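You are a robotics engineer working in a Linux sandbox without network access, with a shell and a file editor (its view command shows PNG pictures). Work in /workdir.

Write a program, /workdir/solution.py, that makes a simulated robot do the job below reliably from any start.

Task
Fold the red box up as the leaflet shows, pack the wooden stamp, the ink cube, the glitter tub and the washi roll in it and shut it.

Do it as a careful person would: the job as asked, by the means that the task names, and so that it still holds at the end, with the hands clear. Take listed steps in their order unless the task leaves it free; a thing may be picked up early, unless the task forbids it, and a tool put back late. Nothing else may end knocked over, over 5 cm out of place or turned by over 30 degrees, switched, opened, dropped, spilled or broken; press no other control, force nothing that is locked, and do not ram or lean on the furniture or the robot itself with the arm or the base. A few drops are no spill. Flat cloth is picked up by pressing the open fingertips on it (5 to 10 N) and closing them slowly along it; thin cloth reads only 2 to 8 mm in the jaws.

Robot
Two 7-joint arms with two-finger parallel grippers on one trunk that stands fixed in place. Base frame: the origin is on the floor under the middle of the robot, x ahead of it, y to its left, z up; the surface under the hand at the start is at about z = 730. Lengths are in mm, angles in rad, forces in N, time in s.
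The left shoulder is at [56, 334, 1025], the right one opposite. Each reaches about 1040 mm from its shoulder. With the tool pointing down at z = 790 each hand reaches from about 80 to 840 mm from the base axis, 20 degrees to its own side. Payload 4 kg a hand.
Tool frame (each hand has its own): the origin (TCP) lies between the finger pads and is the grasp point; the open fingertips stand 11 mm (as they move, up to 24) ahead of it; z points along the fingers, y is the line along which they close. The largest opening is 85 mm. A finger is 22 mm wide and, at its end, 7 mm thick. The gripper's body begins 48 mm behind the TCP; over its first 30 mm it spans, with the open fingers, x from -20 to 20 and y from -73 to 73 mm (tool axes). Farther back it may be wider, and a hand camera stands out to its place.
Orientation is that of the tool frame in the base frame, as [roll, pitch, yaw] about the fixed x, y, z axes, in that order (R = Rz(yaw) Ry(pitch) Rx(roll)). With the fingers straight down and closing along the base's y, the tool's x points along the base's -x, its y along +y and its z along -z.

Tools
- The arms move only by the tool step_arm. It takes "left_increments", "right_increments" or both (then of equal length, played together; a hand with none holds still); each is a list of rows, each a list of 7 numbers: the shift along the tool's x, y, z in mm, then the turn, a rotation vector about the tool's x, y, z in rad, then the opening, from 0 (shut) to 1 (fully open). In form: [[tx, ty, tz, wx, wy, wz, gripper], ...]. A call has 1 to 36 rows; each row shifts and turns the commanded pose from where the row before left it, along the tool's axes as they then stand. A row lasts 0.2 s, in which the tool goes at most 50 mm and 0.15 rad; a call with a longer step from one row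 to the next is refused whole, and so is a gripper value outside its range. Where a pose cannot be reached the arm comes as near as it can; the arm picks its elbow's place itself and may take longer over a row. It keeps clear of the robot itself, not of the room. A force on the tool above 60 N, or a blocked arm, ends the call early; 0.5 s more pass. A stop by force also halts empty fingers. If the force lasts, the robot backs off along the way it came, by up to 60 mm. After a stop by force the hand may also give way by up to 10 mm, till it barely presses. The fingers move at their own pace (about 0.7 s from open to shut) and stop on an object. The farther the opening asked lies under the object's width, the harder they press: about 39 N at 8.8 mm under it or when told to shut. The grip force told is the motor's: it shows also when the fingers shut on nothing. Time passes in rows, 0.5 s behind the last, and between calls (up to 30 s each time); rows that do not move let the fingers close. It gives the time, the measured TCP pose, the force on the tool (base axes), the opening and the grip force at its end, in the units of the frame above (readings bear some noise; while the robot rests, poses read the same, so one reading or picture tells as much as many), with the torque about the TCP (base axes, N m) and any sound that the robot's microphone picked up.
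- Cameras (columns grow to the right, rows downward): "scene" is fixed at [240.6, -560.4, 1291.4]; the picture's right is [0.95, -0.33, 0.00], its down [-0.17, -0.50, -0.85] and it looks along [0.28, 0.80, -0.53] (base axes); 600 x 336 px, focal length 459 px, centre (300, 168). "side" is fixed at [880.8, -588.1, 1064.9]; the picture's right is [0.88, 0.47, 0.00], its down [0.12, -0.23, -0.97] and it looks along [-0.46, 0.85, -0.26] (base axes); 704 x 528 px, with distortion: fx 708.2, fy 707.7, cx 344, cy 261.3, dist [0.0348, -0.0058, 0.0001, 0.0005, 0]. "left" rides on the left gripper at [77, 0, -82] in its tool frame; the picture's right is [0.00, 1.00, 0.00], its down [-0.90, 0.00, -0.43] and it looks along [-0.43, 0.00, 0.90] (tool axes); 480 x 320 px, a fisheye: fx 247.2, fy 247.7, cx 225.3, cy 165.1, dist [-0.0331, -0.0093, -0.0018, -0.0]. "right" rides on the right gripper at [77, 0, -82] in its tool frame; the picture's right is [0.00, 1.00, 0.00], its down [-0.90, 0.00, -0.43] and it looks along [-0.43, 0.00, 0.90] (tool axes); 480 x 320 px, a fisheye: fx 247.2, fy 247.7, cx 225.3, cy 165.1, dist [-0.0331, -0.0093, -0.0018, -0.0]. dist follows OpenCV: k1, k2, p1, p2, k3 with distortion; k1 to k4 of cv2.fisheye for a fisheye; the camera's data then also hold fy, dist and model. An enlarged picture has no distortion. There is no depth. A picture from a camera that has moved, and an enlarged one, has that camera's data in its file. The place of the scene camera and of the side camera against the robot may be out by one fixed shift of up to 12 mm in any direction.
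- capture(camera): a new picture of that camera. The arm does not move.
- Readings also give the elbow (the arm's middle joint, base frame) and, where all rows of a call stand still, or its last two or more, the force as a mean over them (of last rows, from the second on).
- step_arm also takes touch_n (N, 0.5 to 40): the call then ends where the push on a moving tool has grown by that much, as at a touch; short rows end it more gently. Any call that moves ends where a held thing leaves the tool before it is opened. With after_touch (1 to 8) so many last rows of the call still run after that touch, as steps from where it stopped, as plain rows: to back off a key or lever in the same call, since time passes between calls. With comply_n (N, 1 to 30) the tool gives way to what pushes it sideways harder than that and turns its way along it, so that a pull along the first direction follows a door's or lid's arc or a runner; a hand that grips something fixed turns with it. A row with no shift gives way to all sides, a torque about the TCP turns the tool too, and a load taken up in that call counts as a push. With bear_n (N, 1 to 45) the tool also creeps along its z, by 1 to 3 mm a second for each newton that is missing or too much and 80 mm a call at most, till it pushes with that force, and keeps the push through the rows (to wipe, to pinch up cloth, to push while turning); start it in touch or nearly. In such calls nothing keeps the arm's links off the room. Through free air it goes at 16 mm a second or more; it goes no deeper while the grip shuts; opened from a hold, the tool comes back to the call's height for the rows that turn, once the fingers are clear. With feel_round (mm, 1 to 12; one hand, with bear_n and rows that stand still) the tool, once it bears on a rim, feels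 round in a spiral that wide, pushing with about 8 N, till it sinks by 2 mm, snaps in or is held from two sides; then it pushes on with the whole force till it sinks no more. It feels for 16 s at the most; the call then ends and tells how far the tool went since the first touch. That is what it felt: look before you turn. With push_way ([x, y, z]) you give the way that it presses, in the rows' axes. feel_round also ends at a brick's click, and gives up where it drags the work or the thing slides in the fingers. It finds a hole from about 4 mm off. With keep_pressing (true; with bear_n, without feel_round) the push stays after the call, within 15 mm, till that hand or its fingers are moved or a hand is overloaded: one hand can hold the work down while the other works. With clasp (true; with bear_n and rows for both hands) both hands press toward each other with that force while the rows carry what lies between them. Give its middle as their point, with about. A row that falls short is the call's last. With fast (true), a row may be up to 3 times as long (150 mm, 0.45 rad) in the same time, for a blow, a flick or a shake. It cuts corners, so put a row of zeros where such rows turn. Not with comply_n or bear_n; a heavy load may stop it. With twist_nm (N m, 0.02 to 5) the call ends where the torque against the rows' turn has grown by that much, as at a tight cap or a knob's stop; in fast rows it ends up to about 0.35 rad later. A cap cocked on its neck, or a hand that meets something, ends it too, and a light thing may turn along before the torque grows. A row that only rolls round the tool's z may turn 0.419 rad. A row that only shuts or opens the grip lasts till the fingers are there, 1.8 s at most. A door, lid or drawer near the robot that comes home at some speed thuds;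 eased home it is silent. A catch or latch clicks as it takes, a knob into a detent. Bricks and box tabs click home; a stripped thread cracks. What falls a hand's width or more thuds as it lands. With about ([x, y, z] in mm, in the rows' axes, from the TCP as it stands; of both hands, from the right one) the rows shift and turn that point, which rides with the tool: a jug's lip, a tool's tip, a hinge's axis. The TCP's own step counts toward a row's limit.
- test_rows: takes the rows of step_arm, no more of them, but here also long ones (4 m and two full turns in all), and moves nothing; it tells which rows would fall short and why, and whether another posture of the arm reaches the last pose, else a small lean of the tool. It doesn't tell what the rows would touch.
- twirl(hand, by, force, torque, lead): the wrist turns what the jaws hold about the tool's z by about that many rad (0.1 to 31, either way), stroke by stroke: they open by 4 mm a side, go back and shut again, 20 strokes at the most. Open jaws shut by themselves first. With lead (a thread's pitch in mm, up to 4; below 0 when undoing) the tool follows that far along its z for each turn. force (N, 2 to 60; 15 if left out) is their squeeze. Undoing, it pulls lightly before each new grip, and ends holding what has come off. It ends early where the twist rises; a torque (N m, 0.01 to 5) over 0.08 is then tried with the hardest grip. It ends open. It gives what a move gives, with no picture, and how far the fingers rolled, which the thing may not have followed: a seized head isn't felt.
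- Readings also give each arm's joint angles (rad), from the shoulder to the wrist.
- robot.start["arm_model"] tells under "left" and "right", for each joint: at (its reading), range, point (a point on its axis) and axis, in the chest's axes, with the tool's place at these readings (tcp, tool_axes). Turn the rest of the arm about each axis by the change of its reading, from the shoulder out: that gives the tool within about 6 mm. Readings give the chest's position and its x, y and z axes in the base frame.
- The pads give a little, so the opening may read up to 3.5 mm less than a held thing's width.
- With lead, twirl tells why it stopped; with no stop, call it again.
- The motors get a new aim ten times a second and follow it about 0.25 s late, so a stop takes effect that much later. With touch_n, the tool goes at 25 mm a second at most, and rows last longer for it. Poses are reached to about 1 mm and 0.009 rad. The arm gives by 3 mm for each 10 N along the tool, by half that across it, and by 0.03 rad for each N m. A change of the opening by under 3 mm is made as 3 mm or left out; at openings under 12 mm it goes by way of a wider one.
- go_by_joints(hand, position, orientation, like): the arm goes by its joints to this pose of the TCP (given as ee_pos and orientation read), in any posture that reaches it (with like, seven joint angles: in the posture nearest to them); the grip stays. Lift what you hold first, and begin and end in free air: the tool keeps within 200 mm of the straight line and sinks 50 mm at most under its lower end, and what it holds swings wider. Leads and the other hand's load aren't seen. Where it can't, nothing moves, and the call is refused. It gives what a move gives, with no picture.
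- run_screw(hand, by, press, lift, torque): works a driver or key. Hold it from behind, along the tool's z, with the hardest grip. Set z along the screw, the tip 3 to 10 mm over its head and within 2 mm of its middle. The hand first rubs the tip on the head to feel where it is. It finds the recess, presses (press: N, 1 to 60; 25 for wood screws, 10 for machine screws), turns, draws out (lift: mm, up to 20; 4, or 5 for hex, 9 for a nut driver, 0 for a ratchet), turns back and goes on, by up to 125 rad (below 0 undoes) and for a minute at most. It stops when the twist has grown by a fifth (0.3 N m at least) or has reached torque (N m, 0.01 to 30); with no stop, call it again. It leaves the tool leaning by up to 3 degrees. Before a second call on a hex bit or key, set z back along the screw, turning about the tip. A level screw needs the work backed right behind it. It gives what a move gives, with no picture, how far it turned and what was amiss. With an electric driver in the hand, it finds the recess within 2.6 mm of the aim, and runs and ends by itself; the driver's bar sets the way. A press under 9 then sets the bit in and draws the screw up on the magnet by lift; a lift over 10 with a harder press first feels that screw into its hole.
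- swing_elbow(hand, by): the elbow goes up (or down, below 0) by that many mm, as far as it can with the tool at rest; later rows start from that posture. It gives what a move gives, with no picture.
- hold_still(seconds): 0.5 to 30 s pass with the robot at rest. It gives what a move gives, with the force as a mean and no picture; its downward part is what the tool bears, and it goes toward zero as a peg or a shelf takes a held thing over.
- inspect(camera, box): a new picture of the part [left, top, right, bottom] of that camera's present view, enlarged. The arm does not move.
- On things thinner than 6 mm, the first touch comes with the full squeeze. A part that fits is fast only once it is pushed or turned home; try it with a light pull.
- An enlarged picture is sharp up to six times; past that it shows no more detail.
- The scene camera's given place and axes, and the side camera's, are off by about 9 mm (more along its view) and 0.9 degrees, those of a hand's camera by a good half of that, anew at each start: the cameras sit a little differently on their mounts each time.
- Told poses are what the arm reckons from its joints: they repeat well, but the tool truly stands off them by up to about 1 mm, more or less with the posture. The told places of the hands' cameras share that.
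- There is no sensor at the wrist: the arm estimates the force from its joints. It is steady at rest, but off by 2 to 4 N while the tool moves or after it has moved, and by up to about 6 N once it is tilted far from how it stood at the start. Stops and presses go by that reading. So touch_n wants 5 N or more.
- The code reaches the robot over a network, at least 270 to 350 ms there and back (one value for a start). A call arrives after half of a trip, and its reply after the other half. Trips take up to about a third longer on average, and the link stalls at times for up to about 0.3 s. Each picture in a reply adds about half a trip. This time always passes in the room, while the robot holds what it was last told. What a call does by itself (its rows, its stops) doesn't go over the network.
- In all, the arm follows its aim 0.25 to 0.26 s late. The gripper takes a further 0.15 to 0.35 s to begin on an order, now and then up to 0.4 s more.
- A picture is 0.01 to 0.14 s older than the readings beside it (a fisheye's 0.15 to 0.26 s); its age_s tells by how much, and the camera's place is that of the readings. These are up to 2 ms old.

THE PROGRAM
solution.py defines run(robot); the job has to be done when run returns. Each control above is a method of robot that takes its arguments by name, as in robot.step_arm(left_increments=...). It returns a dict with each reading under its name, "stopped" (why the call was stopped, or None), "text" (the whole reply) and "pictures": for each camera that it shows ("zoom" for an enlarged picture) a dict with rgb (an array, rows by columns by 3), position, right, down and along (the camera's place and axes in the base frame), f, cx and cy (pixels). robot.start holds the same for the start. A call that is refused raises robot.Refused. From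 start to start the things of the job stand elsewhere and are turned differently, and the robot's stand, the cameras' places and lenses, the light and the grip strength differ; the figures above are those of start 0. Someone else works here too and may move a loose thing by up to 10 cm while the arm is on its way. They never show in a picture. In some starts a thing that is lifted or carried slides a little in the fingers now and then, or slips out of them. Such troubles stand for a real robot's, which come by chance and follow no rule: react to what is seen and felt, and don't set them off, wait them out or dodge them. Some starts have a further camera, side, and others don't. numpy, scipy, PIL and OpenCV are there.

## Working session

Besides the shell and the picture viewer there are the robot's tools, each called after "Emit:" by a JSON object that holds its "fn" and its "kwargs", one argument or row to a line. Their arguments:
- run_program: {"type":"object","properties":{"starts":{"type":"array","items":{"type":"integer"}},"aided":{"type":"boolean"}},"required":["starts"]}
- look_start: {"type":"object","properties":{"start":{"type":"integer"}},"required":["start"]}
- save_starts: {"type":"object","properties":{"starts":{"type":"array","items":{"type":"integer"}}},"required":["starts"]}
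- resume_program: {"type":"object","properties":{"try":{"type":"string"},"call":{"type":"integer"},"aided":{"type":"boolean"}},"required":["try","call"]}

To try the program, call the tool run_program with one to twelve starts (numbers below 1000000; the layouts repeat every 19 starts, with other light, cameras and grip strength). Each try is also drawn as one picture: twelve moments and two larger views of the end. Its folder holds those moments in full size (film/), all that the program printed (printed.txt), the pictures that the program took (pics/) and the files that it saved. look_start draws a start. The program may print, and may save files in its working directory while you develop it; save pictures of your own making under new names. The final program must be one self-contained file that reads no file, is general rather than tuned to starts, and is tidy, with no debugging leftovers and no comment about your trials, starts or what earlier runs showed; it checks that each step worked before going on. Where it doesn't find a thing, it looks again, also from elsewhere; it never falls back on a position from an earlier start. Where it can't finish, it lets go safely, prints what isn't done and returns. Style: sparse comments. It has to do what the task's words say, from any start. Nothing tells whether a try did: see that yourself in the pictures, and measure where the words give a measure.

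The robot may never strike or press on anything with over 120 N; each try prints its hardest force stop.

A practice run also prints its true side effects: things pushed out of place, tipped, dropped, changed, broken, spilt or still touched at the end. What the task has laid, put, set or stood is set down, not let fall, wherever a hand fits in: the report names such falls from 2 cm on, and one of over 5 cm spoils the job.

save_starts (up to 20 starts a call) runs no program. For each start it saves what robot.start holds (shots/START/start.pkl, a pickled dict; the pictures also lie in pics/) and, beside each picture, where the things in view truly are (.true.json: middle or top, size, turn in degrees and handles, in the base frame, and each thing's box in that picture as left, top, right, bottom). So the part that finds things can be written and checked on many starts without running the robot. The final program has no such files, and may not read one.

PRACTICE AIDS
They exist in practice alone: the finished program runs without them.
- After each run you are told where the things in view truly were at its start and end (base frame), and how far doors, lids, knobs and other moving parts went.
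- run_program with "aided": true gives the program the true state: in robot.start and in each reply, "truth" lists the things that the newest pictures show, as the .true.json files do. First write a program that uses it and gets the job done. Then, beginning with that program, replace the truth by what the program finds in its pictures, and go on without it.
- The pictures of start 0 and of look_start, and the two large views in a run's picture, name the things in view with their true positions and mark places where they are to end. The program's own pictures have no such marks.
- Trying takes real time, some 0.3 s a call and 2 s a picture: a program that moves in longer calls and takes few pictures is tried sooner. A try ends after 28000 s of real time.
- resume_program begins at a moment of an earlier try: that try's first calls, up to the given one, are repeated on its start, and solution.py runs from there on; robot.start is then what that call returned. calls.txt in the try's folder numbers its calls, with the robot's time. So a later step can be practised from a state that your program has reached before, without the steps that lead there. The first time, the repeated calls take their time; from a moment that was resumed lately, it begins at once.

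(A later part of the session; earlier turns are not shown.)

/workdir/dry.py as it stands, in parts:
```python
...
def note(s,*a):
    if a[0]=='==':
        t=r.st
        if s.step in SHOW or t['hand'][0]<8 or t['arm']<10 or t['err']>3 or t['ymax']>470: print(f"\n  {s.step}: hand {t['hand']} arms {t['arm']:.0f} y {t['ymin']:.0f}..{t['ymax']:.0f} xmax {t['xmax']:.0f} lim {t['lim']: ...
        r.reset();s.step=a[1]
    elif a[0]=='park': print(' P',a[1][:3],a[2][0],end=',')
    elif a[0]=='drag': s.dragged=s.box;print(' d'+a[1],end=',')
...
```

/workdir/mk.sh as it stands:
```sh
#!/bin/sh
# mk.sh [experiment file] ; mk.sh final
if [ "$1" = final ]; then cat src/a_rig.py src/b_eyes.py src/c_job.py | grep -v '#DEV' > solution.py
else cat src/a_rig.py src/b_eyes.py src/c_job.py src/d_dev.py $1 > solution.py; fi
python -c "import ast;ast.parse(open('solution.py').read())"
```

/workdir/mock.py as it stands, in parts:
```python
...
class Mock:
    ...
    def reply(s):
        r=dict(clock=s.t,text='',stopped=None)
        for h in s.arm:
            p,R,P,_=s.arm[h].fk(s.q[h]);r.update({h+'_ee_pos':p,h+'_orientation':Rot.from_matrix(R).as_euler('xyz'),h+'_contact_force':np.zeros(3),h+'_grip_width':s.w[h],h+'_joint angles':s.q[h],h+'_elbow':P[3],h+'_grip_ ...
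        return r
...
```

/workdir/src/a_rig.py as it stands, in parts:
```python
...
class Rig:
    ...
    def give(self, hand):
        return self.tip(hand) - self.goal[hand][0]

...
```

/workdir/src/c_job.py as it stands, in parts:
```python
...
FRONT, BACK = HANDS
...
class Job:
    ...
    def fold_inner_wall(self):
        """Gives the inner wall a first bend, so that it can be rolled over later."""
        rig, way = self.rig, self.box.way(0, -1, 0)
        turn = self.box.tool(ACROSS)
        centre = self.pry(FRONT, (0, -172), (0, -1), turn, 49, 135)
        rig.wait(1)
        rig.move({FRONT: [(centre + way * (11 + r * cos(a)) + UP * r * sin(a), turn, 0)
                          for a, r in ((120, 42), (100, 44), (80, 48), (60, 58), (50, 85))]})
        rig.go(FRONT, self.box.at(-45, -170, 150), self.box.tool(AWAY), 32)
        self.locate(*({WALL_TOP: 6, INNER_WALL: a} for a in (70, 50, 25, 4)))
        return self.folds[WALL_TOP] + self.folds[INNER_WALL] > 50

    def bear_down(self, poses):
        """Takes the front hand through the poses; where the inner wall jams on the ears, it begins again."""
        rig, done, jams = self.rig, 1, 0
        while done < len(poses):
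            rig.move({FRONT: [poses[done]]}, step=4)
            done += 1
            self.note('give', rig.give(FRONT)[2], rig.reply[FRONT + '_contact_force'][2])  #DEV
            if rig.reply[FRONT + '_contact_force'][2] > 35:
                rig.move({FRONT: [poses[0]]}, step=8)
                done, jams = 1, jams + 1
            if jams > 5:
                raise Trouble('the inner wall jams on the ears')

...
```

Emit:
{"fn": "resume_program", "kwargs": {
  "try": "050_start27",
  "call": 104,
  "aided": true
}}

```text
start 27: the program ran to its end; ended at 552 s after 152 calls; force stops 0; side effects: none; picture: runs/053_start27/film.png
truly, at the start (base frame, mm): red box middle [452.0, 47.0, 731.0], turned -146.0 degrees; wooden stamp middle [612.0, 58.0, 743.0], turned 60.0 degrees; red box inside top [453.0, 46.0, 733.0], turned -146.0 degrees; ink cube middle [654.0, 192.0, 739.0], turned 163.0 degrees; glitter tub middle [700.0, 11.0, 741.0], turned -144.0 degrees; washi roll middle [578.0, 351.0, 740.0], turned -107.0 degrees; red box lid middle [556.0, -107.0, 731.0], turned to -0.0 degrees (shut 90.0, open 0.0); red box back wall middle [506.0, -32.0, 731.0], turned to 0.0 degrees (shut 90.0, open 0.0); red box right lid wing middle [479.0, -163.0, 731.0], turned to 0.0 degrees (shut 90.0, open 0.0); red box lid flap middle [604.0, -178.0, 731.0], turned to -0.0 degrees (shut 90.0, open 0.0); red box left lid wing middle [637.0, -56.0, 731.0], turned to 0.0 degrees (shut 90.0, open 0.0); red box right back ear middle [418.0, -90.0, 731.0], turned to 0.0 degrees (shut 90.0, open 0.0); red box left back ear middle [593.0, 27.0, 731.0], turned to -0.0 degrees (shut 90.0, open 0.0); red box right side middle [365.0, -12.0, 731.0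], turned to 0.0 degrees (shut 90.0, open 0.0); red box left side middle [540.0, 106.0, 731.0], turned to -0.0 degrees (shut 90.0, open 0.0); red box front wall middle [399.0, 127.0, 732.0], turned to -0.0 degrees (shut 90.0, open 0.0)
truly, at the end (base frame, mm): red box middle [488.0, -45.0, 732.0], turned 178.0 degrees; wooden stamp middle [659.0, 93.0, 740.0], turned 65.0 degrees; red box inside top [488.0, -47.0, 733.0], turned 178.0 degrees; ink cube middle [654.0, 192.0, 739.0], turned 163.0 degrees; glitter tub middle [700.0, 11.0, 741.0], turned -144.0 degrees; washi roll middle [578.0, 351.0, 740.0], turned -107.0 degrees; red box wall top middle [490.0, 24.0, 779.0], turned to 91.4 degrees (shut 90.0, open 0.0); red box right back ear middle [432.0, -111.0, 756.0], turned to 90.5 degrees (shut 90.0, open 0.0); red box inner wall middle [490.0, 20.0, 756.0], turned to 87.7 degrees (shut 90.0, open 0.0); red box front wall middle [490.0, 27.0, 756.0], turned to 89.4 degrees (shut 90.0, open 0.0); red box left front ear middle [542.0, 22.0, 756.0], turned to 89.6 degrees (shut 90.0, open 0.0); red box right front ear middle [438.0, 25.0, 756.0], turned to 89.6 degrees (shut 90.0, open 0.0); red box right side middle [407.0, -43.0, 756.0], turned to 89.6 degrees (shut 90.0, open 0.0); red box back wall middle [486.0, -141.0, 732.0], turned to -0.1 degrees (shut 90.0, open 0.0); red box left back ear middle [541.0, -115.0, 756.0], turned to 88.9 degrees (shut 90.0, open 0.0); red box left side middle [570.0, -47.0, 756.0], turned to 89.6 degrees (shut 90.0, open 0.0)
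truly, parts that move: red box lid turns from 90 (shut) to 0 (open) degrees: -0 at the start, -0 to -0 on the way, -0 at the end; red box back wall turns from 90 (shut) to 0 (open) degrees: 0 at the start, -0.4 to 0 on the way, -0.1 at the end; red box right lid wing turns from 90 (shut) to 0 (open) degrees: 0 at the start, 0 to 0 on the way, 0 at the end; red box lid flap turns from 90 (shut) to 0 (open) degrees: -0 at the start, -0 to -0 on the way, -0 at the end; red box left lid wing turns from 90 (shut) to 0 (open) degrees: 0 at the start, 0 to 0 on the way, 0 at the end; red box right back ear turns from 90 (shut) to 0 (open) degrees: 0 at the start, -27.9 to 152 on the way, 90.5 at the end; red box left back ear turns from 90 (shut) to 0 (open) degrees: -0 at the start, -26.1 to 149.9 on the way, 88.9 at the end; red box right side turns from 90 (shut) to 0 (open) degrees: 0 at the start, 0 to 146.4 on the way, 89.6 at the end
5,177)> | pry -1.4 9.2 S-=86 BE-=-12 FE-=-12 <7 S-~88 FE-~-9 BE-~-10> S+=83 BE+=91 <13 BE+~91> S-=81 BE-=89 <15 BE-~89> FE+=88 <21 FE+~89> FE-=87 <23 FE-~85> 
 mv BE-=89 BE+=91 S-=82 S+=83 FE-=87 FE+=88 ([486.0, -45.0, 731.0], 178.0) tip [  -1.9 -182.7    0.7] w0.0 F [  0. -13.   3.] 0 | pry -1.2 10.8 IW=70 <27 WT~29 IW~45> 
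 mv FE-=90 WT=7 IW=90 BE-=89 BE+=91 FW=90 S-=82 S+=83 FE+=90 ([488.0, -45.0, 731.0], 179.0) tip [-45.  -57.4  49.9] w31.2 F [ 0. -3.  3.] 0 
 mv FE-=91 WT=10 IW=108 FW=91 BE-=89 BE+=91 S-=82 S+=83 FE+=91 ([488.0, -45.0, 731.0], 179.0) tip [-46.2 -56.6  40.2] w30.8 F [ 0. -3.  5.] 0 | give 2.3 4.8 
 mv FE-=91 WT=12 IW=111 FW=91 BE-=89 BE+=91 S-=83 S+=83 FE+=91 ([488.0, -45.0, 731.0], 179.0) tip [-46.3 -56.7  37.8] w31.6 F [ 1. -3.  8.] 0 | give 4.9 8.1 
 mv FE-=91 WT=15 IW=114 FW=91 BE-=89 BE+=91 S-=84 S+=84 FE+=91 ([488.0, -45.0, 731.0], 179.0) tip [-46.7 -56.5  34.8] w32.0 F [-0. -2. 12.] 0 | give 6.8 11.5 
 mv FE-=90 WT=18 IW=120 FW=90 BE-=89 BE+=91 S-=85 S+=85 FE+=90 ([488.0, -45.0, 731.0], 179.0) tip [-47.  -58.9  31.1] w27.9 F [ 1. -2. 13.] 0 | give 7.1 13.0 
 mv FE-=90 WT=24 IW=125 FW=90 BE-=89 BE+=91 S-=86 S+=86 FE+=90 ([488.0, -45.0, 731.0], 179.0) tip [-46.9 -60.7  29.3] w24.1 F [ 2.  0. 16.] 0 | give 9.3 16.0 
 mv FE-=90 WT=38 IW=124 FW=90 BE-=89 BE+=91 S-=87 S+=87 FE+=90 ([488.0, -45.0, 731.0], 179.0) tip [-47.  -63.8  25.6] w17.6 F [1. 3. 9.] 0 | give 5.6 9.2 | pinch 10.4 [-47,-68,23] 0 
 mv FE-=90 WT=49 IW=121 FW=90 FE+=90 S-=88 S+=88 BE+=91 BE-=89 ([485.0, -44.0, 732.0], 179.0) tip [-44.4 -68.1  21.9] w13.7 F [2. 1. 2.] 0 | give -0.1 2.5 
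 mv FE-=90 WT=51 IW=121 FW=90 FE+=90 S-=88 S+=88 BE+=90 BE-=89 ([486.0, -44.0, 731.0], 179.0) tip [-46.1 -68.4  17.3] w13.3 F [2. 1. 7.] 0 | give 2.3 7.0 
 mv FE-=90 IW=121 FW=90 WT=52 FE+=90 S-=88 S+=88 BE-=89 BE+=90 ([486.0, -43.0, 732.0], 179.0) tip [-46.4 -68.9  11.3] w13.3 F [ 0. -0.  5.] 0 | give 2.3 5.0 !heard: click, click / stopped in row 7 (left hand): the held thing left the tool; the comm 
 mv FE-=90 FE+=90 IW=96 FW=90 WT=84 S+=89 S-=89 BE+=90 BE-=89 ([486.0, -45.0, 732.0], 179.0) tip [-45.8 -69.    9.4] w9.2 F [-1.  1.  2.] 2 | lock 9.6 2 WT=86 FE-=90 IW=93 FW=89 S+=89 S-=89 <29 FW~89> 
 mv WT=90 IW=90 FW=91 FE-=90 FE+=90 S-=89 S+=89 BE+=90 BE-=89 ([488.0, -45.0, 731.0], 179.0) tip [ -0.9 -62.6  50.7] w0.0 F [ 9. -3. 31.] 2 
 end WT=91 BE+=90 IW=88 FW=89 FE-=90 FE+=90 S+=90 BE-=89 S-=90 ([488.0, -45.0, 732.0], 178.0) tip [ -2.  -63.3 150.5] w0.0 F [ 1. -1.  0.] 2 
end t=551
```

```bash
cd /workdir && sed -i 's/self.folds\[INNER_WALL\] > 50/self.folds[INNER_WALL] > 40/' src/c_job.py && python - <<'E'
p='src/c_job.py';s=open(p).read()
s=s.replace("""            self.note('give', rig.give(FRONT)[2], rig.reply[FRONT + '_contact_force'][2])  #DEV
""","""            if rig.reply[FRONT + '_contact_force'][2] > 20: self.note('F', rig.reply[FRONT + '_contact_force'][2])  #DEV
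""")
open(p,'w').write(s)
E
./mk.sh
```

```text
(no output)
```

Emit:
{"fn": "run_program", "kwargs": {
  "starts": [21,22,24,25,28,30,33,34],
  "aided": true
}}

```text
start 21: the program ran to its end; ended at 900 s after 368 calls; force stops 0; side effects: none; picture: runs/054_start21/film.png
truly, at the start (base frame, mm): red box middle [473.0, 32.0, 732.0], turned 177.0 degrees; wooden stamp middle [677.0, -115.0, 740.0], turned 57.0 degrees; red box inside top [473.0, 30.0, 733.0], turned 177.0 degrees; ink cube middle [658.0, 8.0, 739.0], turned -166.0 degrees; glitter tub middle [653.0, 255.0, 741.0], turned 74.0 degrees; washi roll middle [725.0, 47.0, 740.0], turned 58.0 degrees; red box inner wall middle [480.0, 182.0, 732.0], turned to 0.0 degrees (shut 90.0, open 0.0); red box wall top middle [479.0, 155.0, 732.0], turned to 0.0 degrees (shut 90.0, open 0.0); red box lid middle [463.0, -154.0, 731.0], turned to 0.1 degrees (shut 90.0, open 0.0); red box right lid wing middle [368.0, -152.0, 731.0], turned to 0.0 degrees (shut 90.0, open 0.0); red box front wall middle [477.0, 127.0, 732.0], turned to -0.0 degrees (shut 90.0, open 0.0); red box lid flap middle [459.0, -240.0, 731.0], turned to -0.0 degrees (shut 90.0, open 0.0); red box right front ear middle [372.0, 134.0, 732.0], turned to -0.0 degrees (shut 90.0, open 0.0); red box back wall middle [468.0, -64.0, 732.0], turned to -0.1 degrees (shut 90.0, open 0.0); red box right back ear middle [363.0, -58.0, 732.0], turned to -0.0 degrees (shut 90.0, open 0.0); red box left lid wing middle [558.0, -162.0, 731.0], turned to 0.0 degrees (shut 90.0, open 0.0)
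truly, at the end (base frame, mm): red box middle [488.0, -53.0, 731.0], turned -180.0 degrees; wooden stamp middle [456.0, -94.0, 743.0], turned 0.0 degrees; red box inside top [488.0, -55.0, 733.0], turned -180.0 degrees; ink cube middle [454.0, -26.0, 742.0], turned -90.0 degrees; glitter tub middle [521.0, -27.0, 744.0], turned 127.0 degrees; washi roll middle [521.0, -84.0, 743.0], turned 141.0 degrees; red box wall top middle [488.0, 16.0, 780.0], turned to 88.1 degrees (shut 90.0, open 0.0); red box left back ear middle [543.0, -121.0, 756.0], turned to 89.4 degrees (shut 90.0, open 0.0); red box back wall middle [488.0, -126.0, 756.0], turned to 87.4 degrees (shut 90.0, open 0.0); red box front wall middle [488.0, 19.0, 756.0], turned to 89.4 degrees (shut 90.0, open 0.0); red box lid flap middle [488.0, 7.0, 760.0], turned to 86.9 degrees (shut 90.0, open 0.0); red box inner wall middle [488.0, 12.0, 756.0], turned to 91.0 degrees (shut 90.0, open 0.0); red box left front ear middle [540.0, 16.0, 756.0], turned to 89.6 degrees (shut 90.0, open 0.0); red box right front ear middle [435.0, 15.0, 756.0], turned to 89.6 degrees (shut 90.0, open 0.0); red box lid middle [488.0, -60.0, 779.0], turned to 92.8 degrees (shut 90.0, open 0.0); red box right back ear middle [433.0, -121.0, 756.0], turned to 89.4 degrees (shut 90.0, open 0.0)
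truly, parts that move: red box inner wall turns from 90 (shut) to 0 (open) degrees: 0 at the start, 0 to 128 on the way, 91 at the end; red box wall top turns from 90 (shut) to 0 (open) degrees: 0 at the start, 0 to 89.6 on the way, 88.1 at the end; red box lid turns from 90 (shut) to 0 (open) degrees: 0.1 at the start, -0 to 92.9 on the way, 92.8 at the end; red box right lid wing turns from 90 (shut) to 0 (open) degrees: 0 at the start, 0 to 151.5 on the way, 90.1 at the end; red box front wall turns from 90 (shut) to 0 (open) degrees: -0 at the start, -0 to 90.8 on the way, 89.4 at the end; red box lid flap turns from 90 (shut) to 0 (open) degrees: -0 at the start, -0 to 125.3 on the way, 86.9 at the end; red box right front ear turns from 90 (shut) to 0 (open) degrees: -0 at the start, -26.3 to 148.7 on the way, 89.6 at the end; red box back wall turns from 90 (shut) to 0 (open) degrees: -0.1 at the start, -1.2 to 90.5 on the way, 87.4 at the end

== find_all t=0 <5 box(472,32,177) sup0.97/1239> 
== prepare t=26 | drag r 272.0 90.0 [467,-45,180] <9 box(469,-50,180)> <17 sup0.98/1673> 
== fold_sides t=133 | pry -5.0 7.2 S+=86 FE+=-12 BE+=-12 <23 S+~86 FE+~-12 BE+~-11 box(479,-53,179)> | pry -1.5 8.9 S-=86 BE-=-11 FE-=-11 <27 S-~86 FE-~-10 BE-~-10> 
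== fold_ears t=218 S+=82 BE+=90 <33 BE+~93> S-=82 BE-=90 <35 BE-~90> FE+=88 <41 FE+~89> FE-=88 <43 FE-~88> 
== fold_front t=330 | pry -0.4 10.9 IW=70 <47 WT~20 IW~54> | pinch 12.9 [-46,-67,28] 0 !heard: click, click | lock 9.6 2 WT=80 IW=99 FW=90 S+=89 S-=89 <49 FW~88> 
== fold_back t=431 WT=88 IW=91 <55 BW~41 floor~41> 
== fold_lid t=486 BW=42 | pry -1.4 6.1 W+=90 <59 W+~91 box(489,-56,181)> | pry -2.1 7.5 W-=92 <63 W-~92> | pry 0.9 10.8 flap=74 <67 flap~73> <69 sup0.74/110> 
== pack t=621 <72 in-moved105> <73 wo-ERR9> | gripped woo r 64.9 0.0 36 35.9 25.2 !stopped in row 13 (right hand): the force on the tool changed by as much as was asked; the | down 35.9 [1,0,9] <76 wo-moved13> | gripped was l 30 6.8 42 40.0 16.6 | down 40.0 [0,0,8] | gripped ink l 35.2 0.0 34 34.0 22.5 !stopped in row 13 (left hand): the force on the tool changed by as much as was asked; the  | down 34.0 [0,0,9] | gripped gli l 45 0.0 40 40.0 21.4 | down 40.0 [0,0,8] 
== shut_lid t=796 flap=92 L=83 BW=86 <103 BW~84 flap~90 L~85> flap=87 L=93 <105 BW~99 L~80 flap~90> The box is folded, packed and shut.

end t=900

start 22: the program ran to its end; ended at 499 s after 198 calls; force stops 0; side effects: none; picture: runs/054_start22/film.png
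truly, at the start (base frame, mm): red box middle [402.0, 80.0, 732.0], turned -170.0 degrees; wooden stamp middle [661.0, 13.0, 740.0], turned -54.0 degrees; red box inside top [403.0, 78.0, 733.0], turned -170.0 degrees; ink cube middle [583.0, 225.0, 739.0], turned 127.0 degrees; glitter tub middle [700.0, 273.0, 741.0], turned -66.0 degrees; washi roll middle [671.0, 126.0, 740.0], turned 137.0 degrees; red box left front ear middle [490.0, 194.0, 732.0], turned to -0.0 degrees (shut 90.0, open 0.0); red box inner wall middle [377.0, 228.0, 732.0], turned to 0.0 degrees (shut 90.0, open 0.0); red box wall top middle [381.0, 201.0, 732.0], turned to 0.0 degrees (shut 90.0, open 0.0); red box front wall middle [386.0, 174.0, 732.0], turned to -0.0 degrees (shut 90.0, open 0.0); red box left side middle [507.0, 98.0, 732.0], turned to -0.0 degrees (shut 90.0, open 0.0); red box lid middle [434.0, -103.0, 731.0], turned to 0.1 degrees (shut 90.0, open 0.0); red box lid flap middle [449.0, -188.0, 731.0], turned to -0.0 degrees (shut 90.0, open 0.0); red box left lid wing middle [529.0, -90.0, 731.0], turned to 0.0 degrees (shut 90.0, open 0.0); red box right lid wing middle [341.0, -123.0, 731.0], turned to 0.0 degrees (shut 90.0, open 0.0); red box back wall middle [419.0, -14.0, 732.0], turned to -0.1 degrees (shut 90.0, open 0.0)
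truly, at the end (base frame, mm): red box middle [466.0, -52.0, 732.0], turned -179.0 degrees; wooden stamp middle [650.0, -39.0, 740.0], turned -48.0 degrees; red box inside top [466.0, -53.0, 733.0], turned -179.0 degrees; ink cube middle [583.0, 225.0, 739.0], turned 127.0 degrees; glitter tub middle [700.0, 273.0, 741.0], turned -66.0 degrees; washi roll middle [671.0, 126.0, 740.0], turned 137.0 degrees; red box inner wall middle [465.0, 26.0, 787.0], turned to 36.4 degrees (shut 90.0, open 0.0); red box wall top middle [465.0, 48.0, 773.0], turned to 63.6 degrees (shut 90.0, open 0.0); red box right back ear middle [411.0, -120.0, 756.0], turned to 90.2 degrees (shut 90.0, open 0.0); red box left front ear middle [519.0, 18.0, 757.0], turned to 88.2 degrees (shut 90.0, open 0.0); red box front wall middle [465.0, 35.0, 751.0], turned to 52.0 degrees (shut 90.0, open 0.0); red box left side middle [549.0, -51.0, 756.0], turned to 87.5 degrees (shut 90.0, open 0.0); red box right side middle [384.0, -52.0, 756.0], turned to 88.1 degrees (shut 90.0, open 0.0); red box right front ear middle [412.0, 17.0, 756.0], turned to 88.5 degrees (shut 90.0, open 0.0); red box left back ear middle [522.0, -119.0, 757.0], turned to 89.6 degrees (shut 90.0, open 0.0); red box back wall middle [467.0, -147.0, 732.0], turned to 0.1 degrees (shut 90.0, open 0.0)
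truly, parts that move: red box left front ear turns from 90 (shut) to 0 (open) degrees: -0 at the start, -27.9 to 148.4 on the way, 88.2 at the end; red box inner wall turns from 90 (shut) to 0 (open) degrees: 0 at the start, 0 to 63.1 on the way, 36.4 at the end; red box wall top turns from 90 (shut) to 0 (open) degrees: 0 at the start, -0.1 to 112.7 on the way, 63.6 at the end; red box front wall turns from 90 (shut) to 0 (open) degrees: -0 at the start, -0 to 91.3 on the way, 52 at the end; red box left side turns from 90 (shut) to 0 (open) degrees: -0 at the start, -0 to 146.5 on the way, 87.5 at the end; red box lid turns from 90 (shut) to 0 (open) degrees: 0.1 at the start, -0.1 to 0.1 on the way, -0.1 at the end; red box lid flap turns from 90 (shut) to 0 (open) degrees: -0 at the start, -0 to -0 on the way, 0 at the end; red box left lid wing turns from 90 (shut) to 0 (open) degrees: 0 at the start, 0 to 0 on the way, 0 at the end

== find_all t=0 <5 box(402,81,189) sup0.96/1173> 
== prepare t=25 | drag l -147.0 90.0 [460,-45,180] <9 box(449,-50,175)> | drag r 272.0 90.0 [460,-45,180] <21 sup0.98/1749> 
== fold_sides t=165 | pry -5.6 8.3 S+=88 FE+=-14 BE+=-14 <27 S+~86 FE+~-13 BE+~-12 box(462,-48,179)> | pry -1.0 9.7 S-=87 BE-=-13 FE-=-13 <31 S-~87 FE-~-11 BE-~-11> 
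== fold_ears t=248 S+=83 BE+=91 <37 BE+~91> S-=82 BE-=90 <39 BE-~91> FE+=89 <45 FE+~90> FE-=88 <47 FE-~85> 
== fold_front t=362 | pry 0.1 10.9 IW=14 <51 WT~21 IW~61 sup0.64/136> | F 23.9 | F 28.2 | F 35.2 | pinch 18.7 [-47,-65,25] 0 | F 26.7 | lock 19.2 0 | F 27.0 | lock 19.2 0 | F 26.8 | lock 19.2 0 IW=36 WT=64 FW=52 S+=88 S-=88 <53 FW~52> Stopped: the tabs of the front wall do not hold. Not done: locking the front wall; folding the back wall; folding the lid's wings and flap; packing the four things; shutting the lid

end t=499

start 24: the program ran to its end; ended at 968 s after 398 calls; force stops 0; side effects: none; picture: runs/054_start24/film.png
truly, at the start (base frame, mm): red box middle [518.0, 168.0, 731.0], turned 144.0 degrees; wooden stamp middle [642.0, -62.0, 740.0], turned -87.0 degrees; red box inside top [517.0, 167.0, 733.0], turned 144.0 degrees; ink cube middle [730.0, 21.0, 739.0], turned 74.0 degrees; glitter tub middle [730.0, 115.0, 741.0], turned -92.0 degrees; washi roll middle [772.0, 246.0, 740.0], turned 168.0 degrees; red box right front ear middle [489.0, 309.0, 731.0], turned to -0.0 degrees (shut 90.0, open 0.0); red box inner wall middle [605.0, 290.0, 731.0], turned to 0.0 degrees (shut 90.0, open 0.0); red box wall top middle [589.0, 268.0, 731.0], turned to -0.0 degrees (shut 90.0, open 0.0); red box front wall middle [573.0, 246.0, 731.0], turned to -0.0 degrees (shut 90.0, open 0.0); red box left lid wing middle [485.0, -41.0, 731.0], turned to 0.0 degrees (shut 90.0, open 0.0); red box right side middle [432.0, 230.0, 731.0], turned to -0.0 degrees (shut 90.0, open 0.0); red box left back ear middle [548.0, 29.0, 731.0], turned to 0.0 degrees (shut 90.0, open 0.0); red box lid flap middle [359.0, -53.0, 731.0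], turned to 0.0 degrees (shut 90.0, open 0.0); red box lid middle [409.0, 17.0, 731.0], turned to -0.0 degrees (shut 90.0, open 0.0); red box left front ear middle [660.0, 186.0, 731.0], turned to -0.0 degrees (shut 90.0, open 0.0)
truly, at the end (base frame, mm): red box middle [530.0, -46.0, 731.0], turned -179.0 degrees; wooden stamp middle [499.0, -76.0, 743.0], turned -179.0 degrees; red box inside top [530.0, -48.0, 733.0], turned -179.0 degrees; ink cube middle [563.0, -78.0, 742.0], turned 1.0 degrees; glitter tub middle [495.0, -19.0, 744.0], turned 2.0 degrees; washi roll middle [560.0, -17.0, 743.0], turned -101.0 degrees; red box wall top middle [529.0, 23.0, 780.0], turned to 88.2 degrees (shut 90.0, open 0.0); red box left back ear middle [586.0, -114.0, 756.0], turned to 89.4 degrees (shut 90.0, open 0.0); red box back wall middle [531.0, -119.0, 756.0], turned to 87.4 degrees (shut 90.0, open 0.0); red box front wall middle [529.0, 26.0, 756.0], turned to 89.4 degrees (shut 90.0, open 0.0); red box lid flap middle [529.0, 14.0, 759.0], turned to 86.6 degrees (shut 90.0, open 0.0); red box inner wall middle [529.0, 19.0, 756.0], turned to 90.9 degrees (shut 90.0, open 0.0); red box left front ear middle [582.0, 23.0, 756.0], turned to 89.6 degrees (shut 90.0, open 0.0); red box right front ear middle [477.0, 22.0, 756.0], turned to 89.6 degrees (shut 90.0, open 0.0); red box lid middle [530.0, -53.0, 779.0], turned to 93.0 degrees (shut 90.0, open 0.0); red box right back ear middle [476.0, -115.0, 756.0], turned to 89.4 degrees (shut 90.0, open 0.0)
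truly, parts that move: red box right front ear turns from 90 (shut) to 0 (open) degrees: -0 at the start, -25.5 to 148.3 on the way, 89.6 at the end; red box inner wall turns from 90 (shut) to 0 (open) degrees: 0 at the start, 0 to 124.7 on the way, 90.9 at the end; red box wall top turns from 90 (shut) to 0 (open) degrees: -0 at the start, -0 to 90.4 on the way, 88.2 at the end; red box front wall turns from 90 (shut) to 0 (open) degrees: -0 at the start, -0 to 90.7 on the way, 89.4 at the end; red box left lid wing turns from 90 (shut) to 0 (open) degrees: 0 at the start, 0 to 152.4 on the way, 90.6 at the end; red box right side turns from 90 (shut) to 0 (open) degrees: -0 at the start, -0 to 145.3 on the way, 89.2 at the end; red box left back ear turns from 90 (shut) to 0 (open) degrees: 0 at the start, -26.1 to 150.2 on the way, 89.4 at the end; red box lid flap turns from 90 (shut) to 0 (open) degrees: 0 at the start, 0 to 127.7 on the way, 86.6 at the end

== find_all t=0 <5 box(517,168,144) sup0.97/1135> 
== prepare t=38 | park wooden stamp right [641,-60,730] [655,-340,730] | gripped woo r 22.1 0.0 36 36.1 17.2 | down 36.1 [0,0,9] | drag l -147.0 90.0 [500,-45,180] <12 box(519,-43,184)> | drag r 272.0 90.0 [500,-45,180] <16 box(510,-44,180)> <24 sup0.97/1662> 
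== fold_sides t=210 | pry -4.3 7.7 S+=86 FE+=-11 BE+=-11 <30 S+~86 FE+~-9 BE+~-10 box(518,-46,180)> | pry -0.8 9.2 S-=86 BE-=-12 FE-=-12 <34 S-~88 FE-~-9 BE-~-9> 
== fold_ears t=290 S+=82 BE+=90 <40 BE+~91> S-=80 BE-=89 <42 BE-~91> FE+=88 <48 FE+~88> S-=83 FE-=87 <50 FE-~89> 
== fold_front t=400 | pry 0.6 10.9 IW=67 <54 WT~18 IW~59 sup0.72/145> | pinch 16.8 [-47,-64,26] 0 !heard: click, click | lock 9.5 2 WT=89 FE-=90 IW=91 FW=89 S+=89 S-=89 <56 FW~88 box(524,-44,181)> 
== fold_back t=495 <62 BW~43 floor~42> 
== fold_lid t=550 BW=41 | pry -0.9 6.1 W+=91 <66 W+~91 box(531,-46,181)> | pry -2.4 6.9 W-=91 <70 W-~91> <72 sup0.70/108> | pry 0.9 10.7 flap=76 <74 flap~74 sup0.59/74> <76 sup0.55/117> 
== pack t=682 | gripped woo r 26.5 0.0 36 36.1 18.5 | down 36.1 [0,0,9] | gripped ink l 187.0 -8.7 34 33.9 18.3 | down 33.9 [0,0,8] | gripped gli l 15 3.1 40 40.0 19.2 | down 40.0 [0,0,8] | gripped was l 15 4.9 42 40.0 9.3 !stopped in row 13 (left hand): the force on the tool changed by as much as was asked; the  | down 40.0 [-1,0,8] 
== shut_lid t=869 flap=92 L=84 BW=86 <110 BW~85 flap~72 L~85> flap=87 L=93 <112 BW~86 L~93 flap~86> The box is folded, packed and shut.

end t=968

start 25: the program ran to its end; ended at 1009 s after 430 calls; force stops 0; side effects: none; picture: runs/054_start25/film.png
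truly, at the start (base frame, mm): red box middle [402.0, 251.0, 731.0], turned 143.0 degrees; wooden stamp middle [579.0, 233.0, 742.0], turned 6.0 degrees; red box inside top [400.0, 250.0, 733.0], turned 143.0 degrees; ink cube middle [547.0, 14.0, 739.0], turned -134.0 degrees; glitter tub middle [669.0, 224.0, 741.0], turned -85.0 degrees; washi roll middle [578.0, 97.0, 740.0], turned 107.0 degrees; red box left lid wing middle [364.0, 43.0, 731.0], turned to 0.0 degrees (shut 90.0, open 0.0); red box inner wall middle [492.0, 371.0, 731.0], turned to 0.0 degrees (shut 90.0, open 0.0); red box right front ear middle [376.0, 392.0, 731.0], turned to -0.0 degrees (shut 90.0, open 0.0); red box wall top middle [476.0, 350.0, 731.0], turned to 0.0 degrees (shut 90.0, open 0.0); red box front wall middle [459.0, 328.0, 731.0], turned to 0.0 degrees (shut 90.0, open 0.0); red box left back ear middle [429.0, 112.0, 731.0], turned to 0.0 degrees (shut 90.0, open 0.0); red box lid flap middle [238.0, 34.0, 731.0], turned to 0.0 degrees (shut 90.0, open 0.0); red box lid middle [290.0, 102.0, 731.0], turned to -0.0 degrees (shut 90.0, open 0.0); red box back wall middle [344.0, 175.0, 731.0], turned to -0.0 degrees (shut 90.0, open 0.0); red box right side middle [317.0, 315.0, 731.0], turned to -0.0 degrees (shut 90.0, open 0.0)
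truly, at the end (base frame, mm): red box middle [482.0, -52.0, 731.0], turned -179.0 degrees; wooden stamp middle [514.0, -26.0, 743.0], turned 91.0 degrees; red box inside top [482.0, -54.0, 733.0], turned -179.0 degrees; ink cube middle [449.0, -83.0, 742.0], turned -89.0 degrees; glitter tub middle [448.0, -26.0, 744.0], turned -14.0 degrees; washi roll middle [516.0, -84.0, 743.0], turned 177.0 degrees; red box wall top middle [481.0, 16.0, 779.0], turned to 92.1 degrees (shut 90.0, open 0.0); red box left back ear middle [537.0, -120.0, 756.0], turned to 89.4 degrees (shut 90.0, open 0.0); red box back wall middle [483.0, -125.0, 756.0], turned to 87.4 degrees (shut 90.0, open 0.0); red box front wall middle [481.0, 19.0, 756.0], turned to 89.4 degrees (shut 90.0, open 0.0); red box lid flap middle [481.0, 8.0, 759.0], turned to 86.6 degrees (shut 90.0, open 0.0); red box inner wall middle [481.0, 12.0, 756.0], turned to 87.1 degrees (shut 90.0, open 0.0); red box left front ear middle [534.0, 17.0, 756.0], turned to 89.6 degrees (shut 90.0, open 0.0); red box right front ear middle [429.0, 15.0, 756.0], turned to 89.6 degrees (shut 90.0, open 0.0); red box lid middle [482.0, -60.0, 779.0], turned to 93.1 degrees (shut 90.0, open 0.0); red box right back ear middle [428.0, -121.0, 756.0], turned to 89.4 degrees (shut 90.0, open 0.0)
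truly, parts that move: red box left lid wing turns from 90 (shut) to 0 (open) degrees: 0 at the start, 0 to 155.2 on the way, 92.3 at the end; red box inner wall turns from 90 (shut) to 0 (open) degrees: 0 at the start, 0 to 124.5 on the way, 87.1 at the end; red box right front ear turns from 90 (shut) to 0 (open) degrees: -0 at the start, -27.6 to 148 on the way, 89.6 at the end; red box wall top turns from 90 (shut) to 0 (open) degrees: 0 at the start, 0 to 93.8 on the way, 92.1 at the end; red box front wall turns from 90 (shut) to 0 (open) degrees: 0 at the start, 0 to 90.6 on the way, 89.4 at the end; red box left back ear turns from 90 (shut) to 0 (open) degrees: 0 at the start, -27.9 to 149.5 on the way, 89.4 at the end; red box lid flap turns from 90 (shut) to 0 (open) degrees: 0 at the start, 0 to 126.6 on the way, 86.6 at the end; red box lid turns from 90 (shut) to 0 (open) degrees: -0 at the start, -0 to 93.1 on the way, 93.1 at the end

== find_all t=0 <5 box(401,252,142) sup0.94/876> 
== prepare t=38 | park ink cube left [548,15,730] [660,50,730] | gripped ink l 78.0 0.0 34 34.0 21.0 | down 34.0 [0,0,8] | park washi roll left [579,98,730] [645,140,730] | gripped was l 45 0.0 42 40.8 8.3 | down 40.8 [1,-1,8] | park wooden stamp left [578,236,730] [630,305,730] | gripped woo l 16.7 0.0 46 46.0 20.9 | down 46.0 [0,0,8] | drag l -147.0 90.0 [460,-45,180] <18 box(465,-48,180)> <26 sup0.95/1608> 
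== fold_sides t=236 | pry -5.1 7.9 S+=87 FE+=-13 BE+=-13 <32 S+~86 FE+~-13 BE+~-12 box(475,-52,180)> | pry -1.5 9.6 S-=87 BE-=-13 FE-=-13 <36 S-~89 FE-~-11 BE-~-11> 
== fold_ears t=317 S+=83 BE+=91 <42 BE+~92> S-=82 BE-=88 <44 BE-~89> FE+=88 <50 FE+~89> FE-=88 <52 FE-~89> 
== fold_front t=430 | pry -0.9 11.1 IW=68 <56 WT~32 IW~44> | pinch 14.5 [-47,-66,24] 0 | lock 10.0 0 !heard: click, click | lock 10.0 2 WT=89 IW=90 FW=89 S+=89 S-=89 <58 FW~88> 
== fold_back t=548 WT=92 IW=87 <64 BW~40 floor~40> 
== fold_lid t=602 BW=42 | pry 0.4 5.9 W+=91 <68 W+~92 box(482,-54,181)> | pry -1.7 7.8 W-=93 <72 W-~92> | pry 0.1 10.1 flap=75 <76 flap~74> <80 sup0.58/120> 
== pack t=735 | gripped ink l 76.1 0.0 34 34.0 20.6 !stopped in row 13 (left hand): the force on the tool changed by as much as was asked; the  | down 34.0 [0,0,9] | gripped was l 45 0.0 42 40.8 8.5 | down 40.8 [1,-1,8] | gripped gli l 30 0.0 40 39.5 21.1 | down 39.5 [0,0,8] | gripped woo l 26.8 0.0 46 46.0 20.7 | down 46.0 [0,0,8] 
== shut_lid t=903 flap=92 L=83 BW=86 <112 BW~85 flap~90 L~85> flap=87 L=93 <114 BW~99 L~80 flap~90> The box is folded, packed and shut.

end t=1009

start 28: the program ran to its end; ended at 746 s after 304 calls; force stops 0; side effects: none; picture: runs/054_start28/film.png
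truly, at the start (base frame, mm): red box middle [400.0, -18.0, 732.0], turned 26.0 degrees; wooden stamp middle [634.0, -118.0, 740.0], turned -117.0 degrees; red box inside top [400.0, -17.0, 733.0], turned 26.0 degrees; ink cube middle [662.0, 179.0, 739.0], turned -138.0 degrees; glitter tub middle [553.0, 283.0, 741.0], turned -158.0 degrees; washi roll middle [507.0, 183.0, 740.0], turned 65.0 degrees; red box wall top middle [454.0, -129.0, 732.0], turned to 0.0 degrees (shut 90.0, open 0.0); red box right lid wing middle [404.0, 194.0, 731.0], turned to 0.0 degrees (shut 90.0, open 0.0); red box inner wall middle [465.0, -153.0, 732.0], turned to 0.0 degrees (shut 90.0, open 0.0); red box front wall middle [442.0, -104.0, 732.0], turned to -0.0 degrees (shut 90.0, open 0.0); red box left front ear middle [348.0, -152.0, 732.0], turned to -0.0 degrees (shut 90.0, open 0.0); red box right front ear middle [538.0, -60.0, 732.0], turned to -0.0 degrees (shut 90.0, open 0.0); red box right back ear middle [454.0, 113.0, 732.0], turned to -0.0 degrees (shut 90.0, open 0.0); red box left side middle [305.0, -64.0, 732.0], turned to -0.0 degrees (shut 90.0, open 0.0); red box right side middle [495.0, 28.0, 732.0], turned to -0.0 degrees (shut 90.0, open 0.0); red box lid flap middle [282.0, 227.0, 731.0], turned to -0.0 degrees (shut 90.0, open 0.0)
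truly, at the end (base frame, mm): red box middle [470.0, -49.0, 732.0], turned 179.0 degrees; wooden stamp middle [663.0, -313.0, 740.0], turned -132.0 degrees; red box inside top [470.0, -50.0, 733.0], turned 179.0 degrees; ink cube middle [662.0, 179.0, 739.0], turned -138.0 degrees; glitter tub middle [553.0, 283.0, 741.0], turned -158.0 degrees; washi roll middle [451.0, 276.0, 740.0], turned 76.0 degrees; red box inner wall middle [471.0, 30.0, 787.0], turned to 36.4 degrees (shut 90.0, open 0.0); red box wall top middle [471.0, 51.0, 772.0], turned to 62.2 degrees (shut 90.0, open 0.0); red box right back ear middle [414.0, -116.0, 757.0], turned to 90.5 degrees (shut 90.0, open 0.0); red box left front ear middle [524.0, 20.0, 757.0], turned to 87.6 degrees (shut 90.0, open 0.0); red box front wall middle [471.0, 38.0, 750.0], turned to 51.6 degrees (shut 90.0, open 0.0); red box left side middle [553.0, -49.0, 756.0], turned to 87.2 degrees (shut 90.0, open 0.0); red box right side middle [387.0, -48.0, 756.0], turned to 87.2 degrees (shut 90.0, open 0.0); red box right front ear middle [417.0, 21.0, 757.0], turned to 87.6 degrees (shut 90.0, open 0.0); red box left back ear middle [525.0, -117.0, 757.0], turned to 89.5 degrees (shut 90.0, open 0.0); red box back wall middle [469.0, -144.0, 732.0], turned to 0.1 degrees (shut 90.0, open 0.0)
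truly, parts that move: red box wall top turns from 90 (shut) to 0 (open) degrees: 0 at the start, -0.1 to 111.7 on the way, 62.2 at the end; red box right lid wing turns from 90 (shut) to 0 (open) degrees: 0 at the start, 0 to 0 on the way, 0 at the end; red box inner wall turns from 90 (shut) to 0 (open) degrees: 0 at the start, 0 to 63.3 on the way, 36.4 at the end; red box front wall turns from 90 (shut) to 0 (open) degrees: -0 at the start, -0 to 91.2 on the way, 51.6 at the end; red box left front ear turns from 90 (shut) to 0 (open) degrees: -0 at the start, -27.1 to 147.4 on the way, 87.6 at the end; red box right front ear turns from 90 (shut) to 0 (open) degrees: -0 at the start, -27.1 to 147.8 on the way, 87.6 at the end; red box right back ear turns from 90 (shut) to 0 (open) degrees: -0 at the start, -27.1 to 152.4 on the way, 90.5 at the end; red box left side turns from 90 (shut) to 0 (open) degrees: -0 at the start, -0 to 145.8 on the way, 87.2 at the end

== find_all t=0 <5 box(400,-17,25) sup0.95/974> 
== prepare t=39 | park wooden stamp right [633,-118,730] [660,-310,730] | gripped woo r 44.9 0.0 36 36.1 20.5 !stopped in row 8 (right hand): the force on the tool changed by as much as was asked; the  | down 36.1 [0,1,8] | park washi roll left [507,184,730] [450,275,730] | gripped was l 45 0.0 42 40.0 14.3 | down 40.0 [0,0,8] | drag r -147.0 90.0 [451,-121,67] <15 box(461,-122,59)> | drag r -147.0 -90.0 [454,-91,100] <19 box(473,-67,87)> | drag r -147.0 70.0 [449,-76,116] <23 box(458,-49,99)> | drag r -147.0 -90.0 [436,-58,140] <27 box(456,-15,109)> | drag l -147.0 90.0 [427,-52,150] <31 box(447,-9,117)> | drag l -147.0 90.0 [421,-49,157] <35 box(419,-21,140)> | drag l -147.0 90.0 [460,-45,180] <39 box(456,-45,173)> | drag r 272.0 90.0 [460,-45,180] <51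 sup0.98/1668> 
== fold_sides t=420 | pry -5.3 8.3 S+=87 FE+=-12 BE+=-12 <57 S+~86 FE+~-12 BE+~-11 box(466,-47,179)> | pry -1.2 9.5 S-=87 BE-=-12 FE-=-12 <61 S-~87 FE-~-11 BE-~-11> 
== fold_ears t=503 S+=82 BE+=91 <67 BE+~90> S-=82 BE-=90 <69 BE-~90> FE+=88 <75 FE+~88> FE-=88 <77 FE-~85> 
== fold_front t=617 | pry -0.8 10.9 IW=14 <81 WT~10 IW~73 sup0.73/115> | F 22.3 | F 25.8 | pinch 18.7 [-46,-64,25] 0 | F 25.0 | lock 18.5 0 | F 25.1 | lock 18.5 0 | F 25.0 | lock 18.5 0 IW=36 WT=62 FW=52 S+=87 S-=87 <83 FW~52> Stopped: the tabs of the front wall do not hold. Not done: locking the front wall; folding the back wall; folding the lid's wings and flap; packing the four things; shutting the lid

end t=746

start 30: the program ran to its end; ended at 452 s after 156 calls; force stops 0; side effects: none; picture: runs/054_start30/film.png
truly, at the start (base frame, mm): red box middle [487.0, 1.0, 731.0], turned -149.0 degrees; wooden stamp middle [621.0, -169.0, 743.0], turned -174.0 degrees; red box inside top [488.0, 0.0, 733.0], turned -149.0 degrees; ink cube middle [694.0, 205.0, 739.0], turned -29.0 degrees; glitter tub middle [579.0, 205.0, 741.0], turned -166.0 degrees; washi roll middle [609.0, 276.0, 740.0], turned 50.0 degrees; red box back wall middle [536.0, -81.0, 731.0], turned to -0.0 degrees (shut 90.0, open 0.0); red box lid middle [583.0, -159.0, 731.0], turned to 0.0 degrees (shut 90.0, open 0.0); red box right back ear middle [446.0, -135.0, 731.0], turned to 0.0 degrees (shut 90.0, open 0.0); red box right lid wing middle [503.0, -210.0, 731.0], turned to 0.0 degrees (shut 90.0, open 0.0); red box left back ear middle [627.0, -26.0, 731.0], turned to 0.0 degrees (shut 90.0, open 0.0); red box left lid wing middle [666.0, -112.0, 731.0], turned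 to 0.0 degrees (shut 90.0, open 0.0); red box right side middle [397.0, -53.0, 731.0], turned to -0.0 degrees (shut 90.0, open 0.0); red box lid flap middle [627.0, -232.0, 731.0], turned to 0.0 degrees (shut 90.0, open 0.0); red box left side middle [578.0, 56.0, 731.0], turned to 0.0 degrees (shut 90.0, open 0.0); red box left front ear middle [527.0, 139.0, 731.0], turned to -0.0 degrees (shut 90.0, open 0.0)
truly, at the end (base frame, mm): red box middle [492.0, -45.0, 732.0], turned 179.0 degrees; wooden stamp middle [651.0, -340.0, 740.0], turned 154.0 degrees; red box inside top [492.0, -46.0, 733.0], turned 179.0 degrees; ink cube middle [694.0, 205.0, 739.0], turned -29.0 degrees; glitter tub middle [579.0, 205.0, 741.0], turned -166.0 degrees; washi roll middle [609.0, 276.0, 740.0], turned 50.0 degrees; red box right back ear middle [384.0, -137.0, 732.0], turned to 0.0 degrees (shut 90.0, open 0.0); red box left front ear middle [600.0, 50.0, 732.0], turned to 0.0 degrees (shut 90.0, open 0.0); red box front wall middle [494.0, 51.0, 731.0], turned to -0.0 degrees (shut 90.0, open 0.0); red box left side middle [597.0, -47.0, 732.0], turned to 0.0 degrees (shut 90.0, open 0.0); red box wall top middle [495.0, 79.0, 731.0], turned to 0.0 degrees (shut 90.0, open 0.0); red box right lid wing middle [392.0, -232.0, 732.0], turned to 0.0 degrees (shut 90.0, open 0.0); red box right side middle [386.0, -42.0, 732.0], turned to 0.0 degrees (shut 90.0, open 0.0); red box inner wall middle [495.0, 105.0, 732.0], turned to 0.0 degrees (shut 90.0, open 0.0); red box back wall middle [490.0, -140.0, 732.0], turned to -0.0 degrees (shut 90.0, open 0.0); red box left back ear middle [595.0, -142.0, 732.0], turned to 0.0 degrees (shut 90.0, open 0.0)
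truly, parts that move: red box back wall turns from 90 (shut) to 0 (open) degrees: -0 at the start, -0 to -0 on the way, -0 at the end; red box lid turns from 90 (shut) to 0 (open) degrees: 0 at the start, 0 to 0 on the way, 0 at the end; red box right back ear turns from 90 (shut) to 0 (open) degrees: 0 at the start, 0 to 0 on the way, 0 at the end; red box right lid wing turns from 90 (shut) to 0 (open) degrees: 0 at the start, 0 to 0 on the way, 0 at the end; red box left back ear turns from 90 (shut) to 0 (open) degrees: 0 at the start, 0 to 0 on the way, 0 at the end; red box left lid wing turns from 90 (shut) to 0 (open) degrees: 0 at the start, 0 to 0 on the way, 0 at the end; red box right side turns from 90 (shut) to 0 (open) degrees: -0 at the start, -0 to -0 on the way, 0 at the end; red box lid flap turns from 90 (shut) to 0 (open) degrees: 0 at the start, 0 to 0 on the way, 0 at the end

== find_all t=0 <5 box(486,0,210) sup0.97/1227> 
== prepare t=39 | park wooden stamp right [621,-169,730] [652,-340,730] | gripped woo r 10.3 0.0 46 45.9 24.8 | down 45.9 [-1,0,6] | drag r 272.0 90.0 [482,-45,180] <12 box(515,-50,178)> | drag r 272.0 90.0 [482,-45,180] <16 box(495,-44,178)> | drag r 272.0 90.0 [482,-45,180] <28 sup0.95/1708> | drag r 272.0 90.0 [482,-45,180] <42 sup0.96/1644> | drag r 272.0 90.0 [482,-45,180] <56 sup0.94/1613> Stopped: the blank does not lie still. Not done: laying the blank flat and straight; folding the sides; folding the ears; locking the front wall; folding the back wall; folding the lid's wings and flap; packing the four things; shutting the lid

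end t=452

start 33: the program ran to its end; ended at 671 s after 279 calls; force stops 0; side effects: none; picture: runs/054_start33/film.png
truly, at the start (base frame, mm): red box middle [360.0, 112.0, 732.0], turned -21.0 degrees; wooden stamp middle [591.0, -1.0, 740.0], turned -62.0 degrees; red box inside top [361.0, 113.0, 733.0], turned -21.0 degrees; ink cube middle [513.0, -111.0, 739.0], turned -60.0 degrees; glitter tub middle [646.0, 260.0, 741.0], turned 133.0 degrees; washi roll middle [615.0, 164.0, 740.0], turned -27.0 degrees; red box lid flap middle [458.0, 366.0, 731.0], turned to -0.0 degrees (shut 90.0, open 0.0); red box lid middle [427.0, 286.0, 731.0], turned to 0.1 degrees (shut 90.0, open 0.0); red box right lid wing middle [517.0, 254.0, 731.0], turned to 0.0 degrees (shut 90.0, open 0.0); red box left lid wing middle [339.0, 322.0, 731.0], turned to 0.0 degrees (shut 90.0, open 0.0); red box right front ear middle [424.0, -17.0, 732.0], turned to -0.0 degrees (shut 90.0, open 0.0); red box back wall middle [395.0, 201.0, 732.0], turned to -0.1 degrees (shut 90.0, open 0.0); red box right back ear middle [493.0, 163.0, 732.0], turned to -0.0 degrees (shut 90.0, open 0.0); red box inner wall middle [306.0, -29.0, 732.0], turned to 0.0 degrees (shut 90.0, open 0.0); red box wall top middle [316.0, -3.0, 732.0], turned to 0.0 degrees (shut 90.0, open 0.0); red box left back ear middle [296.0, 238.0, 732.0], turned to -0.0 degrees (shut 90.0, open 0.0)
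truly, at the end (base frame, mm): red box middle [466.0, -45.0, 732.0], turned -179.0 degrees; wooden stamp middle [661.0, -311.0, 740.0], turned -113.0 degrees; red box inside top [466.0, -47.0, 733.0], turned -179.0 degrees; ink cube middle [661.0, 50.0, 739.0], turned -41.0 degrees; glitter tub middle [646.0, 260.0, 741.0], turned 133.0 degrees; washi roll middle [615.0, 164.0, 740.0], turned -27.0 degrees; red box inner wall middle [465.0, 32.0, 786.0], turned to 37.5 degrees (shut 90.0, open 0.0); red box wall top middle [464.0, 55.0, 772.0], turned to 64.6 degrees (shut 90.0, open 0.0); red box left front ear middle [518.0, 26.0, 757.0], turned to 87.3 degrees (shut 90.0, open 0.0); red box right front ear middle [411.0, 24.0, 757.0], turned to 87.7 degrees (shut 90.0, open 0.0); red box front wall middle [464.0, 42.0, 750.0], turned to 51.7 degrees (shut 90.0, open 0.0); red box lid flap middle [471.0, -317.0, 732.0], turned to 0.0 degrees (shut 90.0, open 0.0); red box left side middle [549.0, -43.0, 756.0], turned to 86.9 degrees (shut 90.0, open 0.0); red box right side middle [383.0, -46.0, 756.0], turned to 87.4 degrees (shut 90.0, open 0.0); red box lid middle [469.0, -231.0, 732.0], turned to -0.1 degrees (shut 90.0, open 0.0); red box left back ear middle [523.0, -112.0, 757.0], turned to 89.0 degrees (shut 90.0, open 0.0)
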